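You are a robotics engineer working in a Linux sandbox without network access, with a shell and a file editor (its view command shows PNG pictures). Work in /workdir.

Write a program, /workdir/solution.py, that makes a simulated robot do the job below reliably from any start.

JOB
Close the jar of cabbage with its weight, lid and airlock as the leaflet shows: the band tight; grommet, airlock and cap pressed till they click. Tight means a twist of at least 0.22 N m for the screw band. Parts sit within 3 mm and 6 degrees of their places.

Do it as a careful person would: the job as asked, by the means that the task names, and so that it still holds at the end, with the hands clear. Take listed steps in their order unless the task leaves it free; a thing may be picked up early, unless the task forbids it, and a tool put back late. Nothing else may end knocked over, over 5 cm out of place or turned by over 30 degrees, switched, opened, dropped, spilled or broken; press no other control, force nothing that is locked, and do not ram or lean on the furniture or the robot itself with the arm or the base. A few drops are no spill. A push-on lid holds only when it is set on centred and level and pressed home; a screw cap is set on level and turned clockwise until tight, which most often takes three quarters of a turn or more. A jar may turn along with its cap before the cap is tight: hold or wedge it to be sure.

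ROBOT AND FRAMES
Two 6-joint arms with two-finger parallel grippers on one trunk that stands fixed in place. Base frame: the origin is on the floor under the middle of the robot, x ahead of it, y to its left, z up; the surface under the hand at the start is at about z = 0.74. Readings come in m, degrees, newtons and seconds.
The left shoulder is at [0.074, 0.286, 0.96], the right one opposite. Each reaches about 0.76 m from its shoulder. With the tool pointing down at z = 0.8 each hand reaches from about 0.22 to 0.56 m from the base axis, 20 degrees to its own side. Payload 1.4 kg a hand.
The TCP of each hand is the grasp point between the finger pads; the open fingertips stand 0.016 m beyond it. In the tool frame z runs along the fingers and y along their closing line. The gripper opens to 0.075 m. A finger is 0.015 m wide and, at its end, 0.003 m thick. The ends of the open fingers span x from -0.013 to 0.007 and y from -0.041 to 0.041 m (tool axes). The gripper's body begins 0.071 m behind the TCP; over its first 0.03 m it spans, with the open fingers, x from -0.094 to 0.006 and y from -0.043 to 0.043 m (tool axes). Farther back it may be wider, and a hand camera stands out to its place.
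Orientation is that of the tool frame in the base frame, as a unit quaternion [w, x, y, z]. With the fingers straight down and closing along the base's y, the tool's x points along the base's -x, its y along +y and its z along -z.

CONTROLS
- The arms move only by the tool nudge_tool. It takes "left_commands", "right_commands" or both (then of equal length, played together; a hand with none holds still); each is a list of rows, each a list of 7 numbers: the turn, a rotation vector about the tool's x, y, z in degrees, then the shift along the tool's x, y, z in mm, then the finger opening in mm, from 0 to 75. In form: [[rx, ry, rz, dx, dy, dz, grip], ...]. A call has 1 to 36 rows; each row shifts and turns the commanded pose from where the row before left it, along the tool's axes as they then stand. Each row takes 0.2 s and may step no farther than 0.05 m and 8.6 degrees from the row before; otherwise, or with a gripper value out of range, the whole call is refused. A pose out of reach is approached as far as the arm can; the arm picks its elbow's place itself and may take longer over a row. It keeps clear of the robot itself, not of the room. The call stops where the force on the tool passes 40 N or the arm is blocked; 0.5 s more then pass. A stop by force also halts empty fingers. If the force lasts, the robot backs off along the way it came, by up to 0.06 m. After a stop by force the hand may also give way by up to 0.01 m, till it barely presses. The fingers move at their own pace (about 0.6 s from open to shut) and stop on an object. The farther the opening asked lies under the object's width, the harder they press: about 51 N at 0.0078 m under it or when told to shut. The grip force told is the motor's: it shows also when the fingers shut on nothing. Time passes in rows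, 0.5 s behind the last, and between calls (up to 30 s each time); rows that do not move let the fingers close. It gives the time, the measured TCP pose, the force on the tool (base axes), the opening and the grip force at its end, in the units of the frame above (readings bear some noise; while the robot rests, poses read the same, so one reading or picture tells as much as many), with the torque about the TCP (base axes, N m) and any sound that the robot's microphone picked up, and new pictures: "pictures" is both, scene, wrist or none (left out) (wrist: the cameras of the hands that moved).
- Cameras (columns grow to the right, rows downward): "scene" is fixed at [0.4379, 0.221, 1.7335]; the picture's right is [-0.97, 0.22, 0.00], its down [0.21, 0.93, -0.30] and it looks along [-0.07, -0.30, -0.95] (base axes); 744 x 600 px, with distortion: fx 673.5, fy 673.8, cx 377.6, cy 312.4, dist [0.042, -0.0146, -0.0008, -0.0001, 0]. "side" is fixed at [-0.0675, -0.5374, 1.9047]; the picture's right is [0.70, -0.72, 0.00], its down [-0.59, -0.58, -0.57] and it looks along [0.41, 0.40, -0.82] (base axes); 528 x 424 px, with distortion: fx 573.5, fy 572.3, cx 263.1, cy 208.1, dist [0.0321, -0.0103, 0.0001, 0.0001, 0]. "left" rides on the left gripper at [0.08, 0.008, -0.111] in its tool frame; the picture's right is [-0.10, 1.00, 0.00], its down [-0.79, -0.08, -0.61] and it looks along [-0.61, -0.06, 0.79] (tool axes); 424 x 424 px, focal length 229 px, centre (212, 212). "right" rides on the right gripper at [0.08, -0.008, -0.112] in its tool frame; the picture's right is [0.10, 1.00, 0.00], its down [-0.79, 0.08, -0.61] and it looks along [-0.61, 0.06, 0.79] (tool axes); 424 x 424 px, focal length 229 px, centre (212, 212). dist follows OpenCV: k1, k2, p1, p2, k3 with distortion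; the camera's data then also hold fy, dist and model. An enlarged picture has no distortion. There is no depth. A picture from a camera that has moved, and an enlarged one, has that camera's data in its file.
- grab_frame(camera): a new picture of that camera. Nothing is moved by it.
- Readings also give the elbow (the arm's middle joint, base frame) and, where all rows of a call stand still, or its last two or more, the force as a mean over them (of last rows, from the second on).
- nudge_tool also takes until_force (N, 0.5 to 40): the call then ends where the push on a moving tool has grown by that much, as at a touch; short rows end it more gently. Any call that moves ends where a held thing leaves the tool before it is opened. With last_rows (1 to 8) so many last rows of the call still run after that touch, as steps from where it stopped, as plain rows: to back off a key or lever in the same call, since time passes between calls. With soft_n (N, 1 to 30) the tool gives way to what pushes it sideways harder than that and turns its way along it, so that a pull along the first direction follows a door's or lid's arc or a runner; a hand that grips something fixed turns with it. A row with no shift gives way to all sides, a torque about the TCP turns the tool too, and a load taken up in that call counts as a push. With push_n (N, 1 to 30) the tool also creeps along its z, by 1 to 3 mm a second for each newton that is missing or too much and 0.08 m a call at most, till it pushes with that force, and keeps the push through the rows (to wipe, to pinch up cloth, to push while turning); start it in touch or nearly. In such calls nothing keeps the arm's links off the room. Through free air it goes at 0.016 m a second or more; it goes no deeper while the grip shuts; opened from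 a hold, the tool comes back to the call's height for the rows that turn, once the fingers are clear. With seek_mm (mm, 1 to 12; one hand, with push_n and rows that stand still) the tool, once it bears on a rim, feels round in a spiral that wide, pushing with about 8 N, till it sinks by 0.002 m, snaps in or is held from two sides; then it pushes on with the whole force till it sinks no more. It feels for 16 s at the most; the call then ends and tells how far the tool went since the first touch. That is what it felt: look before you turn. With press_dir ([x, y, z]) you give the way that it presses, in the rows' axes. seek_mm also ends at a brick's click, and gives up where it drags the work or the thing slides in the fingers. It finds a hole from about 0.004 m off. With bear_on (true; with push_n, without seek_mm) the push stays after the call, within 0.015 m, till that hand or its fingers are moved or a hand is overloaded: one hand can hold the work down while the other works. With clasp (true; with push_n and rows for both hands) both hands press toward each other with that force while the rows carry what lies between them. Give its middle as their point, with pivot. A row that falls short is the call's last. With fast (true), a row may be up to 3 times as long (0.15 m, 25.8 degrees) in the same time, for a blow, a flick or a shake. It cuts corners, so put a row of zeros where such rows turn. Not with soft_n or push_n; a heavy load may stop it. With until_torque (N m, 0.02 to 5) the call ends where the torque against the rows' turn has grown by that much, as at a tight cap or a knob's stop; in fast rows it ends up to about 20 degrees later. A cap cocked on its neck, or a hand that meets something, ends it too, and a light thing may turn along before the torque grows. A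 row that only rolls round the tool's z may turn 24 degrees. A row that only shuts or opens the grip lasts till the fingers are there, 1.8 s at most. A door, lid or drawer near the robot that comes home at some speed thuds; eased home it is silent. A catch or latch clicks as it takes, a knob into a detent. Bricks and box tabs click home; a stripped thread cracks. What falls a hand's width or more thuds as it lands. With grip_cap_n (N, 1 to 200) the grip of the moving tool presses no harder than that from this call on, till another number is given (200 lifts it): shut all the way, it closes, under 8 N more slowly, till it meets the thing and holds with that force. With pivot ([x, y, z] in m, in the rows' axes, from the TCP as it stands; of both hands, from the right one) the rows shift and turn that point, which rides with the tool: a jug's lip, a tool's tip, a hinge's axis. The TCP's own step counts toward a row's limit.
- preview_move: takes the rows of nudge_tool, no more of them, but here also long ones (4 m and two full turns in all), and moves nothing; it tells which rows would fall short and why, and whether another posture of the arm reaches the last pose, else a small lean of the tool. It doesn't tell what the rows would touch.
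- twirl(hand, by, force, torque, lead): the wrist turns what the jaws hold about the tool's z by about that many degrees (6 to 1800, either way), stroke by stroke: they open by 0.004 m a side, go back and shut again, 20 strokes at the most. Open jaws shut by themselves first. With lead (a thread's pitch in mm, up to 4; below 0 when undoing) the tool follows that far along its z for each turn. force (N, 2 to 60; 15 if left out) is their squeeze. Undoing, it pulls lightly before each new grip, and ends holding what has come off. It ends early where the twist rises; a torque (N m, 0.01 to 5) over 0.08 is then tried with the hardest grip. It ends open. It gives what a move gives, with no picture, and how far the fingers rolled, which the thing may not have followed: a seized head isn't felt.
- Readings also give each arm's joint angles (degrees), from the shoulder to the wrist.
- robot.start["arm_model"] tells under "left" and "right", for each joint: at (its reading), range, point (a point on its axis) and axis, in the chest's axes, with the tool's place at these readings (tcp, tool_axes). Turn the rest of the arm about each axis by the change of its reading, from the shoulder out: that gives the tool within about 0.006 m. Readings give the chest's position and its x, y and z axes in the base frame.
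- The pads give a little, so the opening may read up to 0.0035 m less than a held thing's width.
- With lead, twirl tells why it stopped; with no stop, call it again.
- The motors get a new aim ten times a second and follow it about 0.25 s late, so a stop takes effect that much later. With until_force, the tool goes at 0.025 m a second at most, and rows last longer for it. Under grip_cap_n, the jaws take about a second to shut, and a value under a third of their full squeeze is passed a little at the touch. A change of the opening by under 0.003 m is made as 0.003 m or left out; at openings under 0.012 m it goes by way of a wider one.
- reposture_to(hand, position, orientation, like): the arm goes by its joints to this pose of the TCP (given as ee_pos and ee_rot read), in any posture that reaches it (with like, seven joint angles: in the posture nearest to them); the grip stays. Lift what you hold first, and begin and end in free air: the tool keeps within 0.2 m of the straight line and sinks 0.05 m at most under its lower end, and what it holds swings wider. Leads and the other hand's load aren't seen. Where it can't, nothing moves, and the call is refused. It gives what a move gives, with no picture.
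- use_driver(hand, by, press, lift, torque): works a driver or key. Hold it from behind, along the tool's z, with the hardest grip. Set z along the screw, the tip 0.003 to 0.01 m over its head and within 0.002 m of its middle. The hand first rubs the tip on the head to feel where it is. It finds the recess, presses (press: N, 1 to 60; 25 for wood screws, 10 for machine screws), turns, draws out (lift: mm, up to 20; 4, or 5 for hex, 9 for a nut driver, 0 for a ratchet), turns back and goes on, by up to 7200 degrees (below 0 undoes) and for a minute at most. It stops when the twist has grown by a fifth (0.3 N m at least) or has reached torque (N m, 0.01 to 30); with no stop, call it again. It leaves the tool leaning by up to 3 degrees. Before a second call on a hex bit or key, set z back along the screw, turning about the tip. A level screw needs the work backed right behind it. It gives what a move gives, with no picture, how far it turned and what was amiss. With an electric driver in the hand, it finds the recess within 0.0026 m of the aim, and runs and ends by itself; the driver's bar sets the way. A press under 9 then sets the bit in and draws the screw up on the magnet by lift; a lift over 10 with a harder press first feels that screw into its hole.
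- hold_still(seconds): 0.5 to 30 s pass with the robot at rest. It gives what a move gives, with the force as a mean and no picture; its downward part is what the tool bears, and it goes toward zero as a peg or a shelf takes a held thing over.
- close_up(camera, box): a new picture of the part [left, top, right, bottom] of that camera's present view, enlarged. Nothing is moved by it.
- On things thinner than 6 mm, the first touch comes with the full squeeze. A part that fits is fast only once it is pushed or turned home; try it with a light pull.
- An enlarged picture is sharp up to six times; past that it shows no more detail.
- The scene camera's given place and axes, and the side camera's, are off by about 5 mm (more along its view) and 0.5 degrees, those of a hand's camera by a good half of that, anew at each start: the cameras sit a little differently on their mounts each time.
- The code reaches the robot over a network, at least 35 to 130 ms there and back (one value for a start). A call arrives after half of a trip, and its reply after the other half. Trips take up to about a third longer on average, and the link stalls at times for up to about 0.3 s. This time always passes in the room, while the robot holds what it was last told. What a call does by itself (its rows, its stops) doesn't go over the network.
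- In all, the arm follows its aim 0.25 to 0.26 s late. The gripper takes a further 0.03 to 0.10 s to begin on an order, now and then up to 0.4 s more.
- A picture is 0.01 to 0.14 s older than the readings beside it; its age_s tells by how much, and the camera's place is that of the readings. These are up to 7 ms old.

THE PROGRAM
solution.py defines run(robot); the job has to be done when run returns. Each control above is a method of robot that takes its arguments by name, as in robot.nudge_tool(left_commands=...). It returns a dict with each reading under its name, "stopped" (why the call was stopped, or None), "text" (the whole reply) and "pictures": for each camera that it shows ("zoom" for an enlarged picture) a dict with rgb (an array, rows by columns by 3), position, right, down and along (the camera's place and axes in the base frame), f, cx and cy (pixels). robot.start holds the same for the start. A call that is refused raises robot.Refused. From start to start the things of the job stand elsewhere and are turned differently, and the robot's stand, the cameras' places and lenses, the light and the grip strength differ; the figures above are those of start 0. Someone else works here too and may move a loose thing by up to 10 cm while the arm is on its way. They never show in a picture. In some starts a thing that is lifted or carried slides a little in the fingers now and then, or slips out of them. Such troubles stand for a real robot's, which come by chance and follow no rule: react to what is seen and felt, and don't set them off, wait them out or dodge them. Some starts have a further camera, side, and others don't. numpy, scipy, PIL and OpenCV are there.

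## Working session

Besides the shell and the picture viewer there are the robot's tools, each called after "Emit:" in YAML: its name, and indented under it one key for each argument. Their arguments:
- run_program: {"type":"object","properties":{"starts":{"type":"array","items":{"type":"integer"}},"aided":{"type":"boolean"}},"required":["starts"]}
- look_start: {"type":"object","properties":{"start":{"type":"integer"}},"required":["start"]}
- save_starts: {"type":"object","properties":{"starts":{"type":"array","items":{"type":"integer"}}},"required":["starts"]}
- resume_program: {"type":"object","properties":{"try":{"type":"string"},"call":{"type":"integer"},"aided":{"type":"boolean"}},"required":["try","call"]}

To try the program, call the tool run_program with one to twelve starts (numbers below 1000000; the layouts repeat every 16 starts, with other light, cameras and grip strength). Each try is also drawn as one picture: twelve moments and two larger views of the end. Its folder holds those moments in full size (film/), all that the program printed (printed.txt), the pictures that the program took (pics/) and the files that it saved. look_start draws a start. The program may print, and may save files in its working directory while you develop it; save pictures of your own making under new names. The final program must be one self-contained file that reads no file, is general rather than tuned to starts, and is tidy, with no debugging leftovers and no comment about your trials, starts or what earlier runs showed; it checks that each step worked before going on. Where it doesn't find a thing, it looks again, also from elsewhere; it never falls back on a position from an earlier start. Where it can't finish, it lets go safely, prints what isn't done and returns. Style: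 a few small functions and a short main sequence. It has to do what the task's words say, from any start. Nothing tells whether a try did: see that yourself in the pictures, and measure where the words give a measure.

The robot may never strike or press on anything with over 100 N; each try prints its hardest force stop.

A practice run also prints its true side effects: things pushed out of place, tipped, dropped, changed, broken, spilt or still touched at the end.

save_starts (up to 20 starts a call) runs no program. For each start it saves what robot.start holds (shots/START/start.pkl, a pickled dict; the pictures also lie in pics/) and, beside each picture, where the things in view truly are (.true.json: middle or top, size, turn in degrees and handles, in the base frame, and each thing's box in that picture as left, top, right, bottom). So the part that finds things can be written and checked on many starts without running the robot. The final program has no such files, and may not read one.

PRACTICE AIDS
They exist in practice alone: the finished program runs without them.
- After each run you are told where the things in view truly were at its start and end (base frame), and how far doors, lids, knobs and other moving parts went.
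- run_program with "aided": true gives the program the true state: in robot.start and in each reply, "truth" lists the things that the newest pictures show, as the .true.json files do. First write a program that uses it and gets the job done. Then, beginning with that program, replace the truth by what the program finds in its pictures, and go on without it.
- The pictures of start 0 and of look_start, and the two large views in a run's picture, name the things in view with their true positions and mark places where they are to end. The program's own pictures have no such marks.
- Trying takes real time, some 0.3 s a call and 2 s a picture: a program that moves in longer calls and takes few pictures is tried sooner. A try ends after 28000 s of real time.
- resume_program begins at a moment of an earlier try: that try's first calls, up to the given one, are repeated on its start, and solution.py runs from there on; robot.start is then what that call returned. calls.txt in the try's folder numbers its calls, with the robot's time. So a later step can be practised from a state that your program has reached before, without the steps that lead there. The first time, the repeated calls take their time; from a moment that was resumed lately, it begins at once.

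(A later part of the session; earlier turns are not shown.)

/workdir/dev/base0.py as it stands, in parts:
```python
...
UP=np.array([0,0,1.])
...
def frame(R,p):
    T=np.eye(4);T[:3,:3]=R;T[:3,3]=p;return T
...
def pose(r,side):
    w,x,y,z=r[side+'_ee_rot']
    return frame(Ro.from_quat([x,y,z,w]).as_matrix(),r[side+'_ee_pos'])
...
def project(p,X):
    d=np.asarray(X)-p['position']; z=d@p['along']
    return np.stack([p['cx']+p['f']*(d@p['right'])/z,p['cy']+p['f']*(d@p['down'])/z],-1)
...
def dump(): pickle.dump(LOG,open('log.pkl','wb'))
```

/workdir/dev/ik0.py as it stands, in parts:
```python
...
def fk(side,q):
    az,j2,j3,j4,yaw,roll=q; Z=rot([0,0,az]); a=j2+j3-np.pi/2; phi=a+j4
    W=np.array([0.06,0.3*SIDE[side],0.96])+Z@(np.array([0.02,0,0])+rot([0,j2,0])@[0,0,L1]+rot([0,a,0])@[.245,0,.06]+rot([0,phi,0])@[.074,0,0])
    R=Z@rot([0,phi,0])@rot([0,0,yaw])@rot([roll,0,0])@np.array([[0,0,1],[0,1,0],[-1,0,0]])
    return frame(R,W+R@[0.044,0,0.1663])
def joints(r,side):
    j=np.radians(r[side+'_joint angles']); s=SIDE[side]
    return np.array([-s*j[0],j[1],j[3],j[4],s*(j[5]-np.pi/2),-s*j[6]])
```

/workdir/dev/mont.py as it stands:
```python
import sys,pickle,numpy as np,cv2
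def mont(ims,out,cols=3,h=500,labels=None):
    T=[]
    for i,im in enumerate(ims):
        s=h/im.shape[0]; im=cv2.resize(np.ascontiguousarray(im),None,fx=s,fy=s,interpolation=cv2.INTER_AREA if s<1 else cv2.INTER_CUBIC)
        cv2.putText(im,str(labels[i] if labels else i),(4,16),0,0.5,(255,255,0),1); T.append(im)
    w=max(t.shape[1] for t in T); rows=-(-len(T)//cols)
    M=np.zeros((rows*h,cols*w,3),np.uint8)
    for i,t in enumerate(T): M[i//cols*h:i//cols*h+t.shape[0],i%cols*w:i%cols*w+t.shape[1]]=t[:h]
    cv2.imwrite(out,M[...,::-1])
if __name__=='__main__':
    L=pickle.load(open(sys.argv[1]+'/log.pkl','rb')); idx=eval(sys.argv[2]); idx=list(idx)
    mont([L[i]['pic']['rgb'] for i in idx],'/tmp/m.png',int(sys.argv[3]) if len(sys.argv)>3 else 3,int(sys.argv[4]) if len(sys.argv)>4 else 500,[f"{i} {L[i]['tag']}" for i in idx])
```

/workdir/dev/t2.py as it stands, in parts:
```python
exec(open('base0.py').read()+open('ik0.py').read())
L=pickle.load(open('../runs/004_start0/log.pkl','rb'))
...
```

View /tmp/m.png

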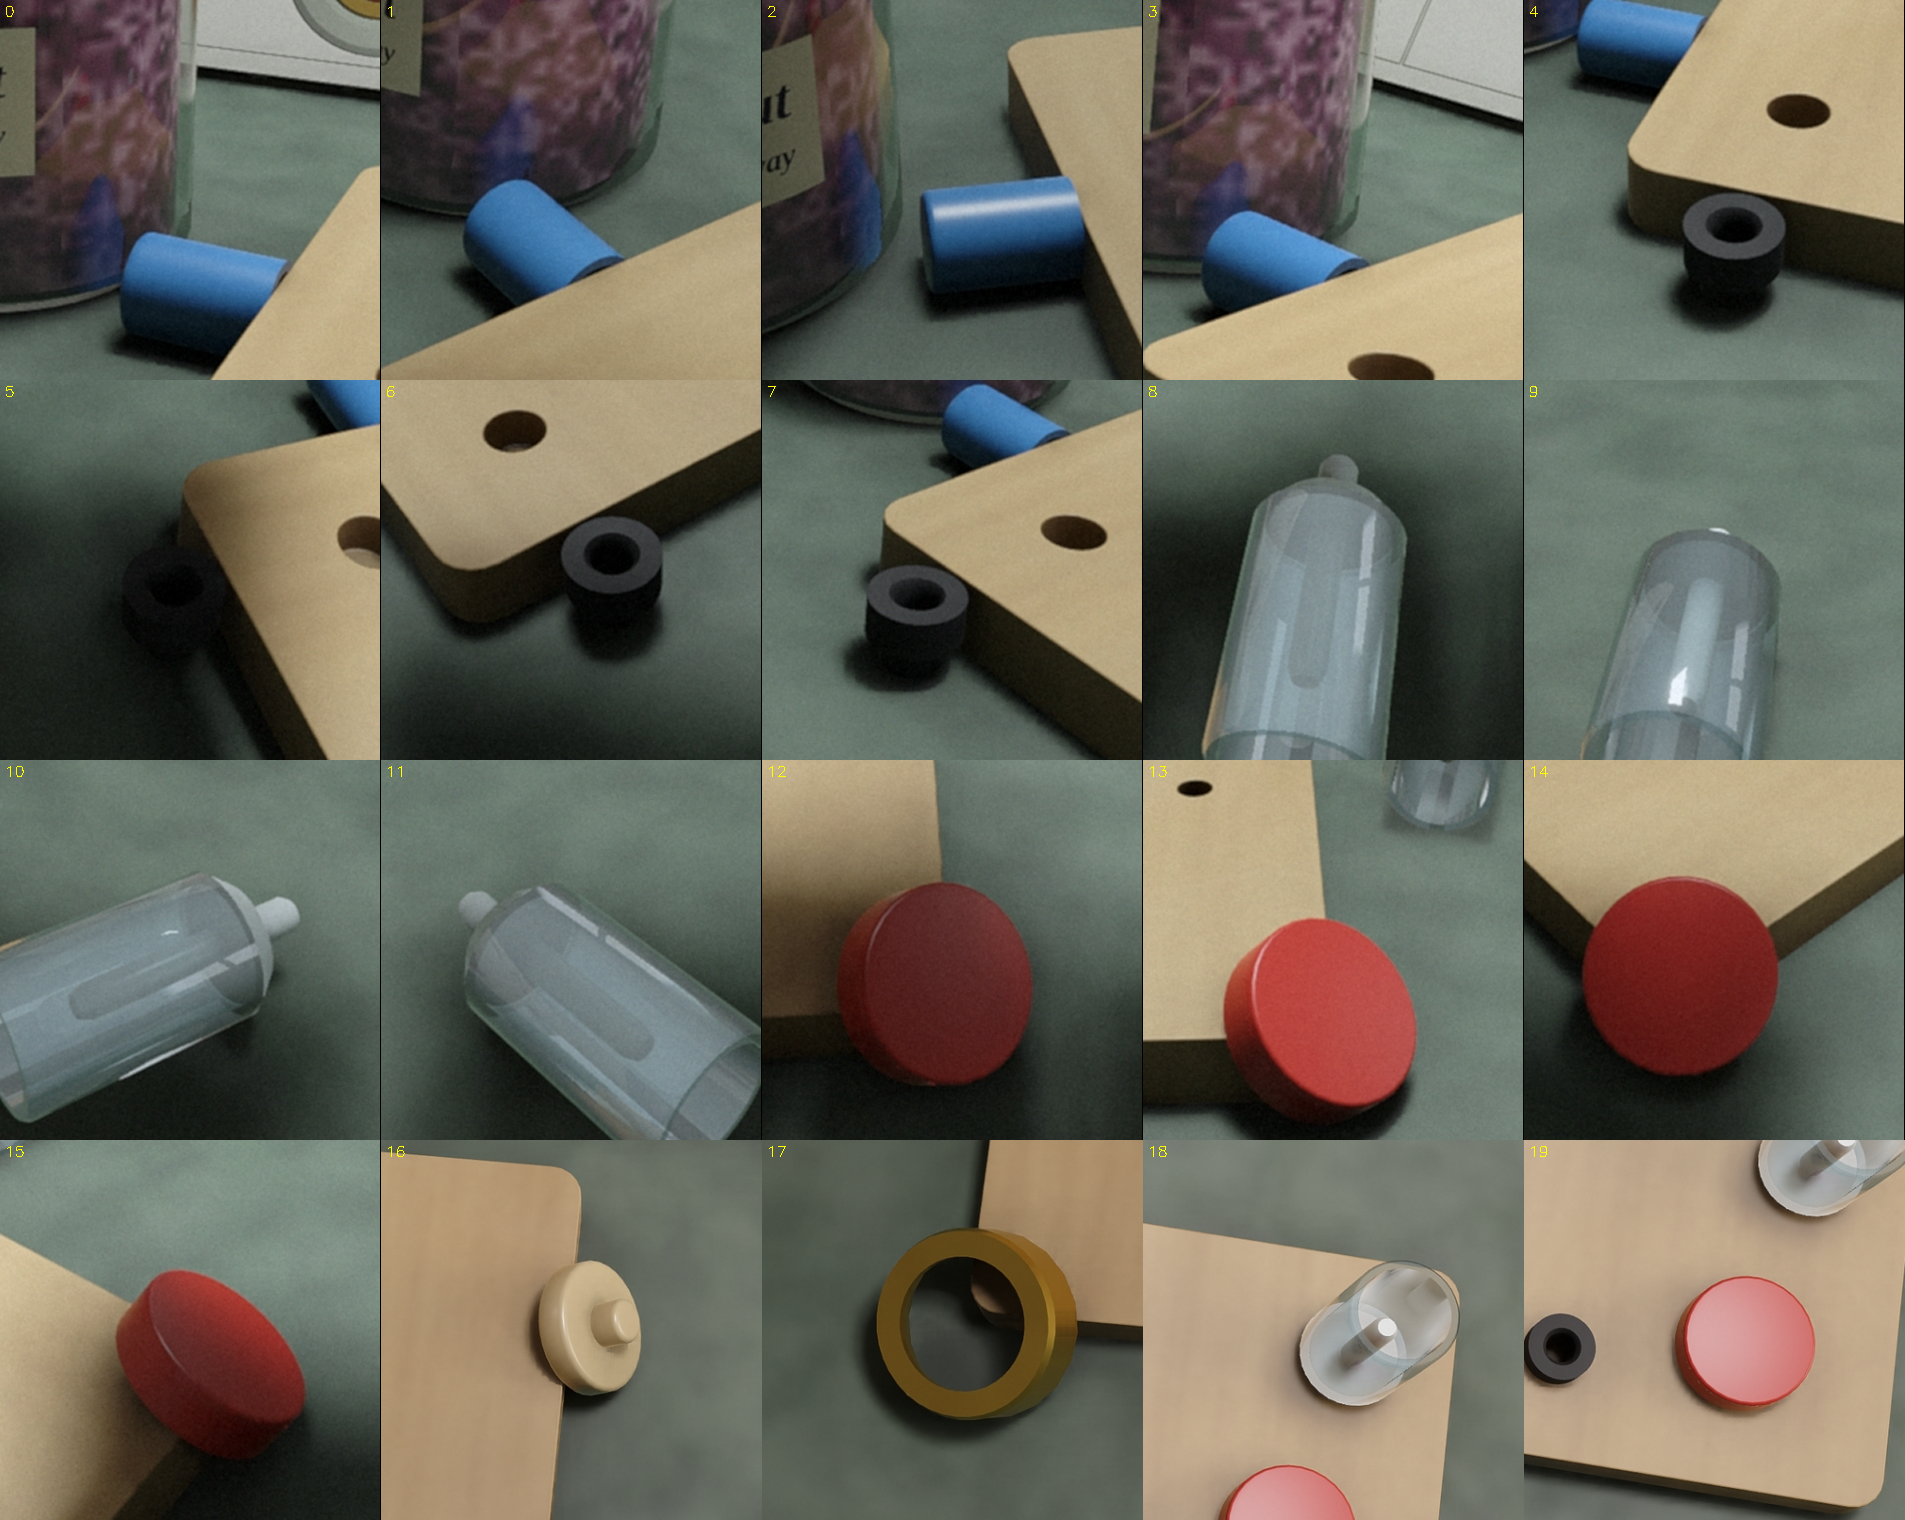

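```bash
cd /workdir
cd dev; cat > vis0.py <<'E'
import numpy as np, cv2
from scipy.spatial.transform import Rotation as Ro
def unit(v): v=np.asarray(v,float); return v/(np.linalg.norm(v,axis=-1,keepdims=True)+1e-12)
def rot(v): return Ro.from_rotvec(v).as_matrix()
class Shape:
    """profile: (r,h,sharp) counter-clockwise in mm."""
    def __init__(s,prof,solid=None,step=2.0):
        P=np.array(prof,float); s.mid=(P[:,1].max()+P[:,1].min())/2
        s.P=(P[:,:2]-[0,s.mid])/1000; s.w=P[:,2]
        s.R=s.P[:,0].max(); s.H=np.ptp(s.P[:,1]); s.size=np.hypot(s.R,s.H/2)
        d=np.roll(s.P,-1,0)-s.P; s.n=unit(np.c_[d[:,1],-d[:,0]]); s.d=d
        e=np.roll(d,1,0); s.convex=e[:,0]*d[:,1]-e[:,1]*d[:,0]>0
        K=[];F=[]
        for k,(r,h) in enumerate(s.P):
            if r>0 and s.w[k]>=0:
                n=max(16,int(2*np.pi*r*1000/step)); K+=[k]*n; F+=list((np.arange(n)+0.5)*2*np.pi/n)
        s.k=np.array(K); s.phi=np.array(F)
        S=s.P if solid is None else (np.array(solid,float)[:,:2]-[0,s.mid])/1000
        s.occ=np.zeros((int(s.H*1e4)+3,int(s.R*1e4)+3),np.uint8)
        Q=np.r_[S]*1e4+[0,s.H*5e3+1]
        cv2.fillPoly(s.occ,[np.round(Q).astype(np.int32)],1); s.occ=cv2.erode(s.occ,np.ones((3,3),np.uint8))
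        s.step=step; s.clear=solid is not None
    def hidden(s,X,eye):
        t=np.r_[0.0003,0.0006,np.arange(0.001,2*s.size,0.001)]
        Y=X[:,None]+unit(eye-X)[:,None]*t[:,None]
        i=np.clip((Y[...,2]*1e4+s.H*5e3+1.5).astype(int),0,s.occ.shape[0]-1); j=np.clip((np.hypot(Y[...,0],Y[...,1])*1e4+.5).astype(int),0,s.occ.shape[1]-1)
        return s.occ[i,j].any(1)
    def edges(s,c,a,eye):
        e=eye-c; zeta=e@a; u=e-zeta*a; rho=np.linalg.norm(u)+1e-9; u=u/rho; B=np.c_[u,np.cross(a,u),a]
        r,h=s.P[s.k].T; co,si=np.cos(s.phi),np.sin(s.phi)
        V=unit(np.c_[rho-r*co,-r*si,zeta-h]); vr=V[:,0]*co+V[:,1]*si
        f0=s.n[s.k-1,0]*vr+s.n[s.k-1,1]*V[:,2]; f1=s.n[s.k,0]*vr+s.n[s.k,1]*V[:,2]
        w=np.where((f0*f1<0)&s.convex[s.k],1.0,np.where((f0>0)&(f1>0)|s.clear,s.w[s.k],0))
        X=[np.c_[r*co,r*si,h]];T=[np.c_[-si,co,0*co]];W=[w];I=[np.c_[s.k,0*co]]
        for k,(n,p,d) in enumerate(zip(s.n,s.P,s.d)):
            if n[0]>0.2 and s.w[k]>=0:
                cp=(p[0]-n[1]*(zeta-p[1])/n[0])/rho
                if abs(cp)<1:
                    L=np.linalg.norm(d)*1000*np.sqrt(1-(abs(d@unit([rho*cp,zeta*1.0]))/np.linalg.norm(d))**2*0.9); m=int(L/s.step+.5)
                    if m==0: continue
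                    t=(np.arange(m)+.5)/m; q=p+t[:,None]*d
                    for sg in(1,-1):
                        sp=sg*np.sqrt(1-cp*cp)
                        X.append(np.c_[q[:,0]*cp,q[:,0]*sp,q[:,1]]);T.append(np.tile(unit([d[0]*cp,d[0]*sp,d[1]]),(m,1)));W.append(np.ones(m));I.append(np.c_[np.full(m,k),t])
        X,T,W,I=map(np.concatenate,(X,T,W,I)); k=W>0; X,T,W,I=X[k],T[k],W[k],I[k]
        k=~s.hidden(X,np.array([rho,0,zeta]))
        s.last=I[k],X[k]
        return c+X[k]@B.T,T[k]@B.T,W[k]
class View:
    def __init__(s,p):
        s.rgb=p['rgb']; s.o=np.array(p['position'],float); s.R=Ro.from_matrix(np.c_[p['right'],p['down'],p['along']]).as_matrix()
        s.f=p['f']; s.c=np.array([p['cx'],p['cy']])-0.5
        s.g=np.log(cv2.GaussianBlur(s.rgb.astype(np.float32),(0,0),1.0)+20)
    def px(s,X):
        d=(X-s.o)@s.R; return s.c+s.f*d[...,:2]/d[...,2:]
    def scale(s,X): return s.f/((X-s.o)@s.R[:,2])
    def ray(s,u): u=(np.asarray(u)-s.c)/s.f; return np.concatenate([u,np.ones_like(u[...,:1])],-1)@s.R.T
    def normals(s,X,T):
        u=s.px(X); t=unit(s.px(X+1e-4*T)-u); return u,np.c_[t[:,1],-t[:,0]]
    def peaks(s,u,n,D,K=4):
        d=np.arange(-D-2,D+3); t=np.c_[-n[:,1],n[:,0]]; prof=0
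        for k in(-2.5,0,2.5):
            q=(u[:,None]+d[:,None]*n[:,None]+k*t[:,None]).astype(np.float32)
            prof=prof+cv2.remap(s.g,q[...,0],q[...,1],cv2.INTER_LINEAR,borderMode=cv2.BORDER_REPLICATE)/3
        e=np.linalg.norm(prof[:,2:]-prof[:,:-2],axis=2)/2
        l,m,r=e[:,:-2],e[:,1:-1],e[:,2:]
        pos=d[2:-2]+np.clip(0.5*(l-r)/np.minimum(l-2*m+r,-1e-9),-.5,.5)
        st=np.where((m>=l)&(m>r),m*m/(m*m+0.035**2),0)
        i=np.argsort(-st,1)[:,:K]
        return np.take_along_axis(pos,i,1),np.take_along_axis(st,i,1)
def jac(v,X,n,c):
    d=(X-v.o)@v.R; G=(np.c_[n,-(n*d[:,:2]).sum(1)/d[:,2]]*(v.f/d[:,2:]))@v.R.T
    return np.c_[G,np.cross(X-c,G)]
def solve(J,pos,st,W,sigs,H0,g0):
    x=np.zeros(6)
    for sg in sigs:
        r=pos-(J@x)[:,None]; k=st*np.exp(-0.5*(r/sg)**2); tot=k.sum(1)+1e-9
        w=W*tot/(tot+0.25)*np.minimum(1,st.max(1)*1.5)/(sg*sg); m=(k*pos).sum(1)/tot
        x=np.linalg.solve((J.T*w)@J+H0,(J.T*w)@m+g0)
    r=pos-(J@x)[:,None]
    return x,(st*np.exp(-0.5*(r/sigs[-1])**2)).max(1),np.take_along_axis(pos,np.abs(r).argmin(1)[:,None],1)[:,0]
def refine(sh,v,c,a,sigs=(1.5,0.8,0.4,0.25),axis=None,asd=1.0):
    for sg in sigs:
        X,T,W=sh.edges(c,a,v.o); u,n=v.normals(X,T); k=v.scale(c)/1000; sp=max(sg*k,0.8)
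        pos,st=v.peaks(u,n,int(2.5*sp)+2); J=jac(v,X,n,c)
        H0=np.diag([1e3]*3+[1/asd**2]*3); g0=np.zeros(6)
        if axis is not None: g0[3:]=np.cross(a,axis)/asd**2
        H0[3:,3:]+=1e8*np.outer(a,a)
        x,q,m=solve(J,pos,st,W,[sp,sp,sp*.85,sp*.7,sp*.7],H0,g0)
        c=c+x[:3]; a=rot(x[3:])@a
    refine.last=(u+m[:,None]*n,n,q*W)+sh.last
    return c,a,(q@W)/W.sum()
def draw(v,sh,c,a,im=None,col=(0,255,0),z=1):
    im=cv2.resize((255*(v.rgb/255.)**0.7).astype(np.uint8),None,fx=z,fy=z,interpolation=cv2.INTER_CUBIC) if im is None else im
    X,T,W=sh.edges(c,a,v.o)
    for u,w in zip((v.px(X)+.5)*z-.5,W): cv2.circle(im,tuple(np.round(u*16).astype(int)),12,col if w>=1 else (255,0,255),-1,cv2.LINE_AA,4)
    return im
def maps(v,c,res=0.0008):
    k=min(1,1/(res*v.scale(c))); g=cv2.resize(v.g,None,fx=k,fy=k,interpolation=cv2.INTER_AREA)
    gx,gy=cv2.Sobel(g,-1,1,0)/8,cv2.Sobel(g,-1,0,1)/8
    xx,yy,xy=[(p*q).sum(2) for p,q in((gx,gx),(gy,gy),(gx,gy))]
    den=xx+yy+0.05**2
    return k,np.array([cv2.blur(np.maximum(0,((xx-yy)*np.cos(2*t)+2*xy*np.sin(2*t))/den)**2,(2,2),anchor=(0,0))*0+np.maximum(0,((xx-yy)*np.cos(2*t)+2*xy*np.sin(2*t))/den)**2 for t in np.arange(12)*np.pi/12],np.float32)
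def slide(v,M,X,T,W,rad):
    k,m=M; u,n=v.normals(X,T); b=np.round(np.arctan2(n[:,1],n[:,0])*12/np.pi).astype(int)%12
    u=np.round((u+.5)*k-.5).astype(int); r=int(rad*k); pad=2*r+1
    m=np.pad(m,((0,0),(pad,pad),(pad,pad))); u=np.clip(u,-r-1,np.array(m.shape[:0:-1])-2*pad+r)+pad
    S=np.zeros((2*r+1,2*r+1),np.float32)
    for (x,y),i,w in zip(u,b,W): S+=w*m[i,y-r:y+r+1,x-r:x+r+1]
    y,x=np.unravel_index(S.argmax(),S.shape)
    return S.max()/W.sum(),np.array([x-r,y-r])/k
E
cat > shapes0.py <<'E'
def fil(r,h,f,sr,sh_,rev=False):
    import numpy as np
    P=[(r-sr*f*(1-np.cos(t)),h-sh_*f*(1-np.sin(t)),0) for t in np.radians([0,30,60,90])]
    return P[::-1] if rev else P
PAR={'clay weight':dict(R=21,h=10,f=2.5,r=7,H=21,g=2),
'sealing ring':dict(R=26,h=5,r=19,l=22.5,H=9),
'pierced lid':dict(R=26,h0=4,h1=6.5,r=12,i=7.5,H=16,l=18),
'screw band':dict(R=30,H=21,r=21,t=17,i=27,c=0.8),
'rubber grommet':dict(R=10.3,h=8,r=7.5,H=17,i=5.5),
'airlock body':dict(R=17,H=74,r=4.5,h0=14,h1=18,t=3.7,ht=55),
'float bell':dict(R=11,H=32,f=1.5,i=9),
'airlock cap':dict(R=20.5,H=12,f=1,i=17.5),
'fermenting jar':dict(R=26,r=22,H=162,hc=140)}
def prof(n,p):
    g=type('P',(),p)
    if n=='clay weight': return [(0,0,0)]+fil(g.R,0,g.f,1,-1,True)+fil(g.R,g.h,g.f,1,1)+[(g.r,g.h,.4)]+fil(g.r,g.H,g.g,1,1)+[(0,g.H,0)],None
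    if n=='sealing ring': return [(g.r,0,.7),(g.l,0,.7),(g.l,g.h,.3),(g.R,g.h,.7),(g.R,g.H,.7),(g.r,g.H,.7)],None
    if n=='pierced lid': return [(g.i,0,.7),(g.l,0,.7),(g.l,g.h0,.3),(g.R,g.h0,.7),(g.R,g.h1,.7),(g.r,g.h1,.5),(g.r,g.H,.7),(g.i,g.H,.7)],None
    if n=='screw band': return [(g.i,0,.7),(g.R,0,.7),(g.R,g.H-g.c,0),(g.R-g.c,g.H,.7),(g.r,g.H,.7),(g.r,g.t,.7),(g.i,g.t,.1)],None
    if n=='rubber grommet': return [(g.i,0,.7),(g.r,0,.7),(g.r,g.h,.3),(g.R,g.h,.7),(g.R,g.H,.7),(g.i,g.H,.7)],None
    if n=='airlock body':
        S=[(0,0,0),(g.r,0,.7),(g.r,g.h0,.5),(g.R,g.h1,.7)]
        return S+[(g.R,g.H,.7),(g.R-1,g.H,-1),(g.R-1,g.h1+1,-1),(g.t,g.h1+1,0),(g.t,g.ht,.7),(0,g.ht,0)],S+[(g.t,g.h1+1,0),(g.t,g.ht,0),(0,g.ht,0)]
    if n=='float bell': return [(g.i,0,.7),(g.R,0,.7)]+fil(g.R,g.H,g.f,1,1)+[(0,g.H,0),(0,g.H-2,0),(g.i,g.H-2,0)],None
    if n=='airlock cap': return [(g.i,0,.7),(g.R,0,.7),(g.R,g.H-g.f,0),(g.R-g.f*.3,g.H-g.f*.3,.6),(g.R-g.f,g.H,0),(0,g.H,0),(0,g.H-3,0),(g.i,g.H-3,.2)],None
E
cat > t3.py <<'E'
from vis0 import *
from shapes0 import *
from mont import mont
import pickle,sys,time
def axes(n=150):
    i=np.arange(n)+.5; z=1-2*i/n; t=i*2.39996; return np.c_[np.sqrt(1-z*z)*np.cos(t),np.sqrt(1-z*z)*np.sin(t),z]
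def find(sh,v,c,A,rad,depths=(0,)):
    M=maps(v,c); C=[]
    for dz in depths:
      c1=c+dz*unit(c-v.o)
      for a in A:
        sc,d=slide(v,M,*sh.edges(c1,a,v.o),rad*v.scale(c))
        C.append((sc,v.o+v.ray(v.px(c1)+d)*((c1-v.o)@v.R[:,2]),a))
    C.sort(key=lambda t:-t[0])
    return max((refine(sh,v,c1,a) for _,c1,a in C[:6]),key=lambda t:t[2])
if __name__=='__main__':
  out=[];ims=[];lab=[]
  for run in sys.argv[1:]:
    L=pickle.load(open(f'../runs/{run}/log.pkl','rb'))
    tr={t['name']:t for t in L[0]['truth']}
    for i,e in enumerate(L):
        n=e['tag']
        if n not in PAR or 'jar' in n: continue
        v=View(e['pic']); c=np.array(tr[n]['centre']); sh=Shape(*prof(n,PAR[n]))
        u=v.px(c)
        if u.min()<50 or u.max()>v.rgb.shape[1]-50: continue
        t=np.radians(tr[n]['tilt'])
        A=[np.array([np.sin(t)*np.cos(p),np.sin(t)*np.sin(p),np.cos(t)]) for p in np.arange(0,6.28,0.2 if np.sin(t)>.01 else 7)]
        c1,a,q=find(sh,v,c,A,0.025,(-0.008,0,0.008) if e['cam']!='scene' else (0,))
        print(run,i,e['cam'],n,np.round((c1-c)*1000,1),np.round(a,3),round(np.degrees(np.arccos(a[2])),1),tr[n]['tilt'],round(q,2))
        out.append((run,i,n,e['cam'],e['pic'],c1,a,q))
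        im=draw(v,sh,c1,a); x,y=np.round(v.px(c1)).astype(int); r=int(sh.size*v.scale(c1)*1.2)
        ims.append(im[max(0,y-r):y+r,max(0,x-r):x+r]); lab.append(f'{i} {q:.2f}')
  pickle.dump(out,open('/tmp/fits.pkl','wb'))
  mont(ims[:40],'/tmp/m.png',8,240,lab)
E
time python3 t3.py 005_start2
```

```text
005_start2 2 scene clay weight [-12.7  15.8 -36.7] [0.031 0.067 0.997] 4.2 0 0.55
005_start2 3 scene sealing ring [-7.4  8.2 -1.2] [-0.01  0.01  1.  ] 0.8 0 0.72
005_start2 4 scene pierced lid [-7.9  8.5 -5.8] [0.013 0.035 0.999] 2.1 0 0.5
005_start2 5 scene float bell [-11.4   6.5 -30. ] [-0.002  1.    -0.013] 90.7 89 0.76
005_start2 6 scene screw band [-11.2  11.3 -14.9] [ 0.007 -0.007  1.   ] 0.6 0 0.51
005_start2 7 scene rubber grommet [ 5.5 12.9 30.4] [ 0.086 -0.155  0.984] 10.2 0 0.47
005_start2 8 scene airlock body [-11.5  -2.  -47.9] [-0.973  0.23  -0.025] 91.4 90 0.32
005_start2 9 scene airlock cap [ -6.2   6.4 -13.1] [-0.39  -0.497  0.775] 39.2 40 0.75
005_start2 13 left clay weight [ 1.2 -4.1  3.5] [-0.042  0.072  0.996] 4.8 0 0.7
005_start2 15 left clay weight [-3.1 -7.8  1.4] [-0.062  0.036  0.997] 4.1 0 0.59
005_start2 17 left clay weight [ 2.3 -2.9  1.9] [-0.021  0.074  0.997] 4.4 0 0.69
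005_start2 19 left clay weight [ 2.8 -5.6  6.1] [-0.052  0.082  0.995] 5.6 0 0.56
005_start2 21 left sealing ring [-0.9 -1.1 -0.5] [-0.009  0.027  1.   ] 1.7 0 0.64
005_start2 23 left sealing ring [ 1.7 -1.9  1.7] [-0.025  0.041  0.999] 2.8 0 0.76
005_start2 25 left sealing ring [-0.9 -5.5 -0.2] [-0.023  0.033  0.999] 2.3 0 0.73
005_start2 27 left sealing ring [2.8 0.3 0.4] [-0.019  0.034  0.999] 2.2 0 0.74
005_start2 29 left pierced lid [-3.6 -5.4  0.5] [-0.016  0.054  0.998] 3.2 0 0.52
005_start2 31 left pierced lid [-0.9 -5.8  2.9] [-0.01   0.055  0.998] 3.2 0 0.56
005_start2 33 left pierced lid [-4.3 -8.9  0.6] [-0.006  0.046  0.999] 2.7 0 0.53
005_start2 35 left pierced lid [ 1.1 -4.   1.9] [-0.01   0.058  0.998] 3.4 0 0.5
005_start2 37 left screw band [-0.5 -4.5 -3. ] [-0.02   0.032  0.999] 2.1 0 0.47
005_start2 39 left screw band [ 2.  -6.4  0.6] [-0.017  0.047  0.999] 2.9 0 0.55
005_start2 41 left screw band [-1.  -6.6 -3. ] [-0.019  0.039  0.999] 2.5 0 0.5
005_start2 43 left screw band [ 2.  -5.2 -1.2] [-0.011  0.049  0.999] 2.9 0 0.55
005_start2 53 right float bell [-6.2 15.3 13.6] [ 0.481 -0.876  0.028] 88.4 89 0.59
005_start2 55 right float bell [ -8.4  -4.5 -12.4] [-0.099 -0.983  0.152] 81.2 89 0.54
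005_start2 57 right float bell [-15.2  -9.4  -5.8] [-0.05  -0.994  0.098] 84.4 89 0.61
005_start2 59 right float bell [-25.8   3.8  29.5] [ 0.738 -0.673 -0.034] 92.0 89 0.73
005_start2 61 right rubber grommet [-9.7 -8.7 -7.7] [0.051 0.058 0.997] 4.4 0 0.6
005_start2 63 right rubber grommet [-6.6 -8.3 -1.4] [0.074 0.029 0.997] 4.5 0 0.51
005_start2 65 right rubber grommet [-6.4 -7.2 -1. ] [0.05  0.068 0.996] 4.8 0 0.61
005_start2 67 right rubber grommet [-10.9  -2.3  -9.2] [0.051 0.016 0.999] 3.1 0 0.6
005_start2 69 right airlock body [-5.   2.8 -6.1] [-0.976  0.208  0.071] 85.9 90 0.4
005_start2 71 right airlock body [  2.7   2.5 -24.6] [-0.965  0.259  0.024] 88.6 90 0.31
005_start2 73 right airlock body [ -4.8   7.3 -12.4] [-0.976  0.203  0.077] 85.6 90 0.47
005_start2 75 right airlock body [-5.8  3.8 -8.8] [-0.975  0.205  0.08 ] 85.4 90 0.4
005_start2 77 right airlock cap [-8.   2.5 -1.6] [-0.305 -0.51   0.804] 36.5 40 0.8
005_start2 79 right airlock cap [ -7.9   1.7 -13. ] [-0.314 -0.479  0.82 ] 35.0 40 0.79
005_start2 81 right airlock cap [-7.1  1.6 -5.1] [-0.414 -0.506  0.756] 40.8 40 0.76
005_start2 83 right airlock cap [-6.5 -0.1 -6. ] [-0.307 -0.494  0.814] 35.5 40 0.82
real	0m8.497s
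user	0m6.565s
sys	0m0.281s
```

View /tmp/m.png

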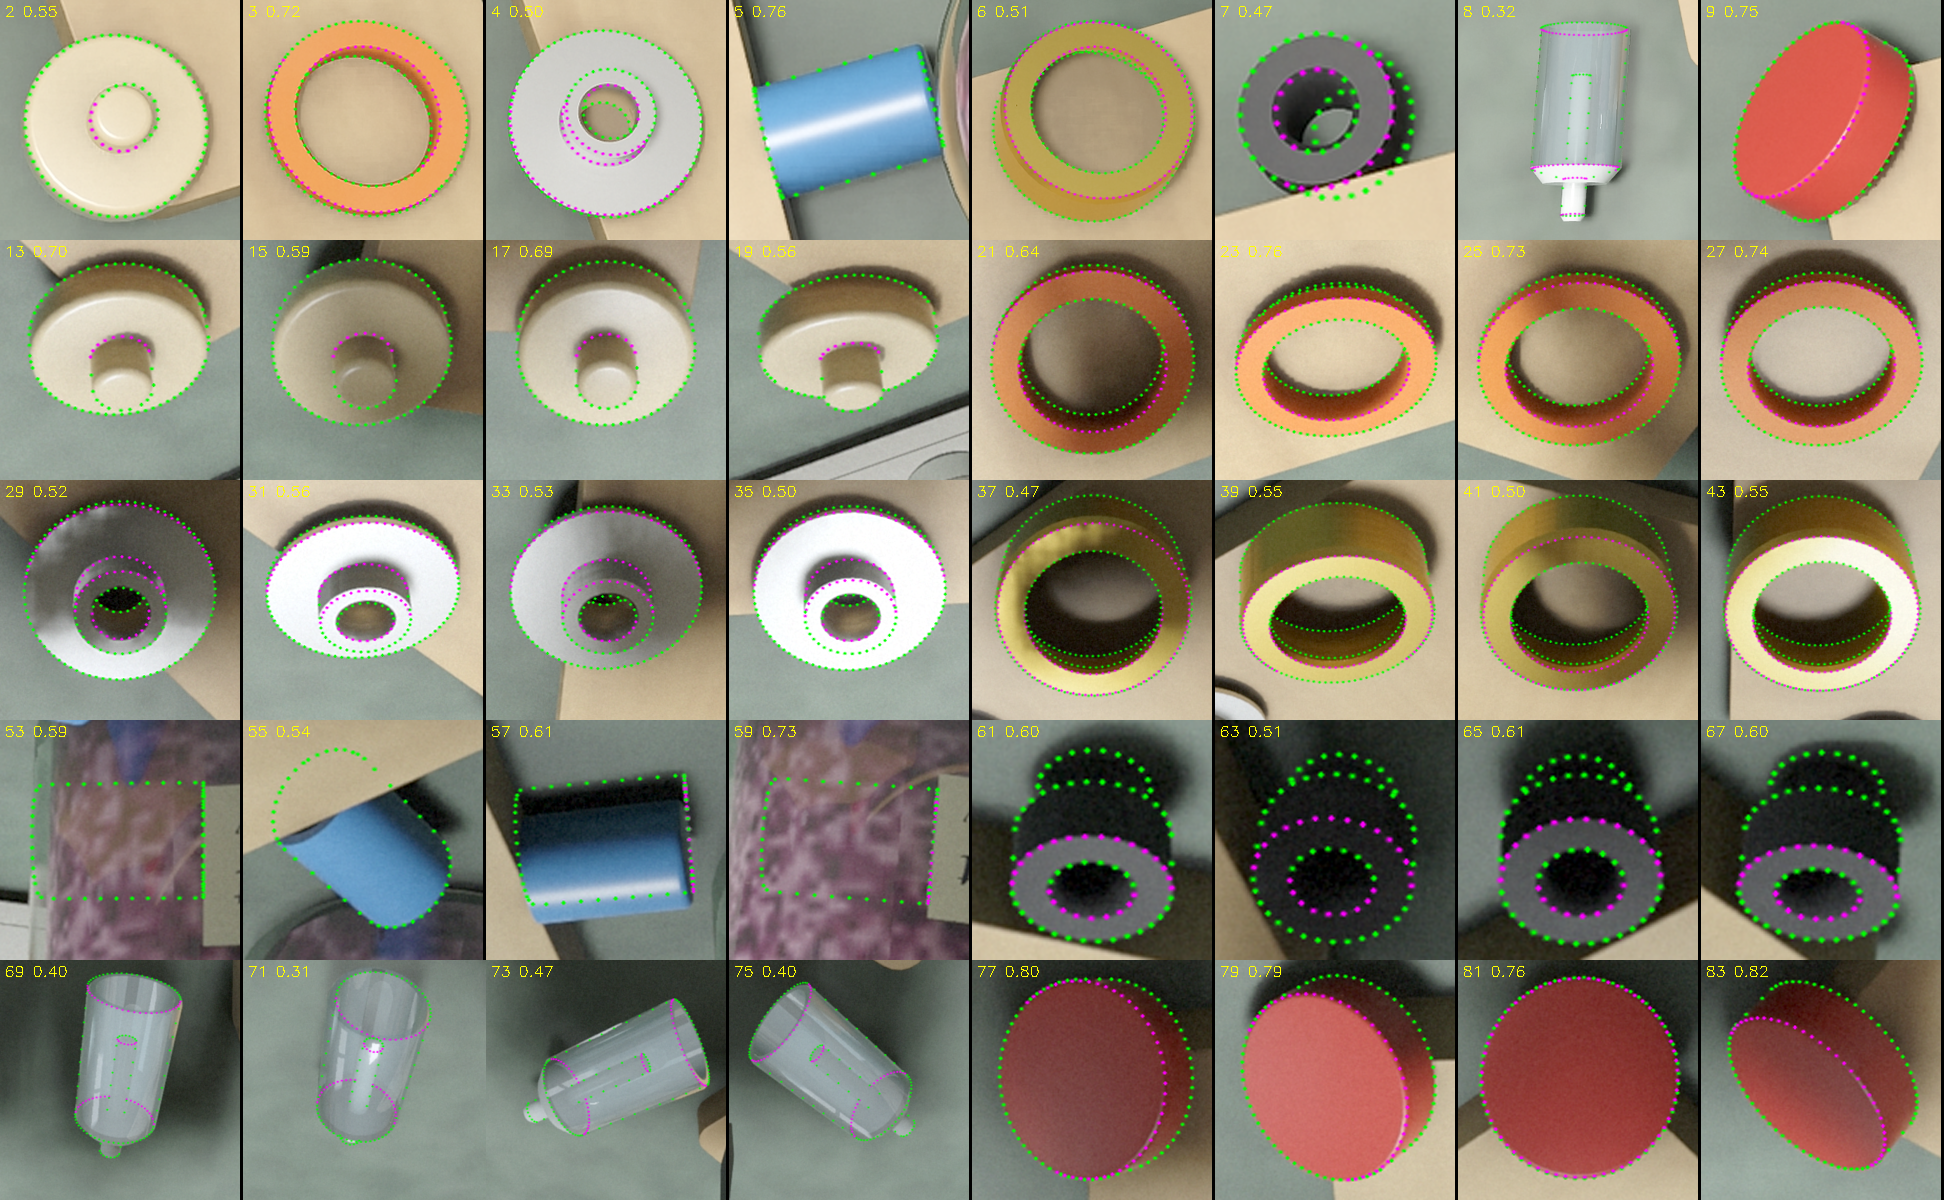

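```bash
cd /workdir/dev; cat > t4.py <<'E'
from vis0 import *
from shapes0 import *
from mont import mont
import pickle,sys,time
exec(open('base0.py').read()+open('ik0.py').read())
def board(t,rc=0.009):
    h=t['size'][0]/2; X=[];T=[]
    for k in range(4):
        R=rot([0,0,np.radians(t['yaw'])+k*np.pi/2])
        for s in np.arange(-h+rc,h-rc,0.004): X.append(R@[h,s,0]);T.append(R@[0,1,0])
        for p in np.radians([15,45,75]): X.append(R@[h-rc+rc*np.cos(p),h-rc+rc*np.sin(p),0]);T.append(R@[-np.sin(p),np.cos(p),0])
    return np.array(X)+t['centre']+[0,0,0.009],np.array(T)
out=[];ims=[];lab=[]
for run in sys.argv[1:]:
    L=pickle.load(open(f'../runs/{run}/log.pkl','rb'))
    tr={t['name']:t for t in L[0]['truth']}
    for i,e in enumerate(L):
        if e['tag']!='wide': continue
        v=View(e['pic']); v.g=np.log(cv2.GaussianBlur(v.rgb.astype(np.float32),(0,0),0.6)+20)
        X,T=map(np.concatenate,zip(*[board(tr[n]) for n in('lid board','airlock board')]))
        for n in('sealing ring','pierced lid','screw band','clay weight','airlock cap'):
            if tr[n]['tilt']==0:
                sh=Shape(*prof(n,PAR[n]),step=5); x,t,w=sh.edges(np.array(tr[n]['centre']),UP,v.o); X=np.r_[X,x];T=np.r_[T,t]
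        u=v.px(X); k=((X-v.o)@v.R[:,2]>0.05)&(u[:,0]>10)&(u[:,0]<414)&(u[:,1]>10)&((u[:,1]<180)|((u[:,1]<290)&(abs(u[:,0]-212)<55)))
        X,T=X[k],T[k]
        if len(X)<110: continue
        c=X.mean(0); W=np.ones(len(X))
        best=None
        M=maps(v,c,1e-5)
        for ro in (-.05,-.025,0,.025,.05):
            R=rot(v.R[:,2]*ro); X1=(X-c)@R.T+c
            sc,d=slide(v,M,X1,T@R.T,W,16)
            if best is None or sc>best[0]: best=sc,R,d
        _,R,d=best; t=c-R@c+v.R[:,:2]@d/v.scale(c)
        for sp in(4,3,2,1.5,1,0.8):
            X1=X@R.T+t;T1=T@R.T;c=X1.mean(0);u,n=v.normals(X1,T1);pos,st=v.peaks(u,n,int(2.5*sp)+2);J=jac(v,X1,n,c)
            x,q,m=solve(J,pos,st,W,[sp,sp,sp*.8,sp*.7],np.eye(6),np.zeros(6))
            dR=rot(x[3:]);R=dR@R;t=dR@(t-c)+c+x[:3]
        cov=np.linalg.inv((J.T*q)@J)*0.3**2
        E=np.linalg.inv(frame(R,t)) # true = E @ read
        side=e['cam'];Tr=pose(e['state'],side);Tt=E@Tr
        q6=joints(e['state'],side)
        sd=np.degrees(np.sqrt(np.diag(cov)[3:])).max()
        if q.mean()>0.5 and sd<0.25:
            print(run,i,side,np.round(np.degrees(q6)),'dp',np.round((Tt-Tr)[:3,3]*1000,1),'rot',np.round(np.degrees(Ro.from_matrix(E[:3,:3]).as_rotvec()),1),round(q.mean(),2),round(sd,2))
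            out.append((run,side,q6,Tr,Tt,frame(v.R,v.o)))
pickle.dump(out,open('/tmp/cal.pkl','wb'))
E
python3 t4.py 005_start2 005_start15 005_start31 | cut -c5-; cat > t5.py <<'E'
exec(open('base0.py').read()+open('ik0.py').read())
from scipy.optimize import least_squares
D=pickle.load(open('/tmp/cal.pkl','rb'))
G={}
for d in D: G.setdefault(d[:2],[]).append(d)
for (run,side),g in G.items():
    def res(x):
        r=[]
        for _,_,q,Tr,Tt,C in g:
            P=fk(side,q+x[:6])@np.linalg.inv(fk(side,q))@Tr@frame(np.eye(3),x[6:9])
            r+=list((P-Tt)[:3,3]/0.001)+list(np.degrees(Ro.from_matrix(P[:3,:3]@Tt[:3,:3].T).as_rotvec())/0.3)
        return np.r_[r,x[:6]/0.05,x[6:]/0.003]
    s=least_squares(res,np.zeros(9),loss='soft_l1')
    r=s.fun[:-9].reshape(-1,6)
    print(run,side,len(g),np.degrees(s.x[:6]).round(2),(s.x[6:]*1000).round(1),'rms mm',r[:,:3].std(0).round(1),'deg',(r[:,3:].std(0)*.3).round(2))
E
python3 t5.py
```

```text
Traceback (most recent call last):
  File "/workdir/dev/t4.py", line 20, in <module>
    X,T=map(np.concatenate,zip(*[board(tr[n]) for n in('lid board','airlock board')]))
                                       ~~^^^
KeyError: 'lid board'
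Traceback (most recent call last):
  File "/workdir/dev/t5.py", line 3, in <module>
    D=pickle.load(open('/tmp/cal.pkl','rb'))
                  ~~~~^^^^^^^^^^^^^^^^^^^^^
FileNotFoundError: [Errno 2] No such file or directory: '/tmp/cal.pkl'
```

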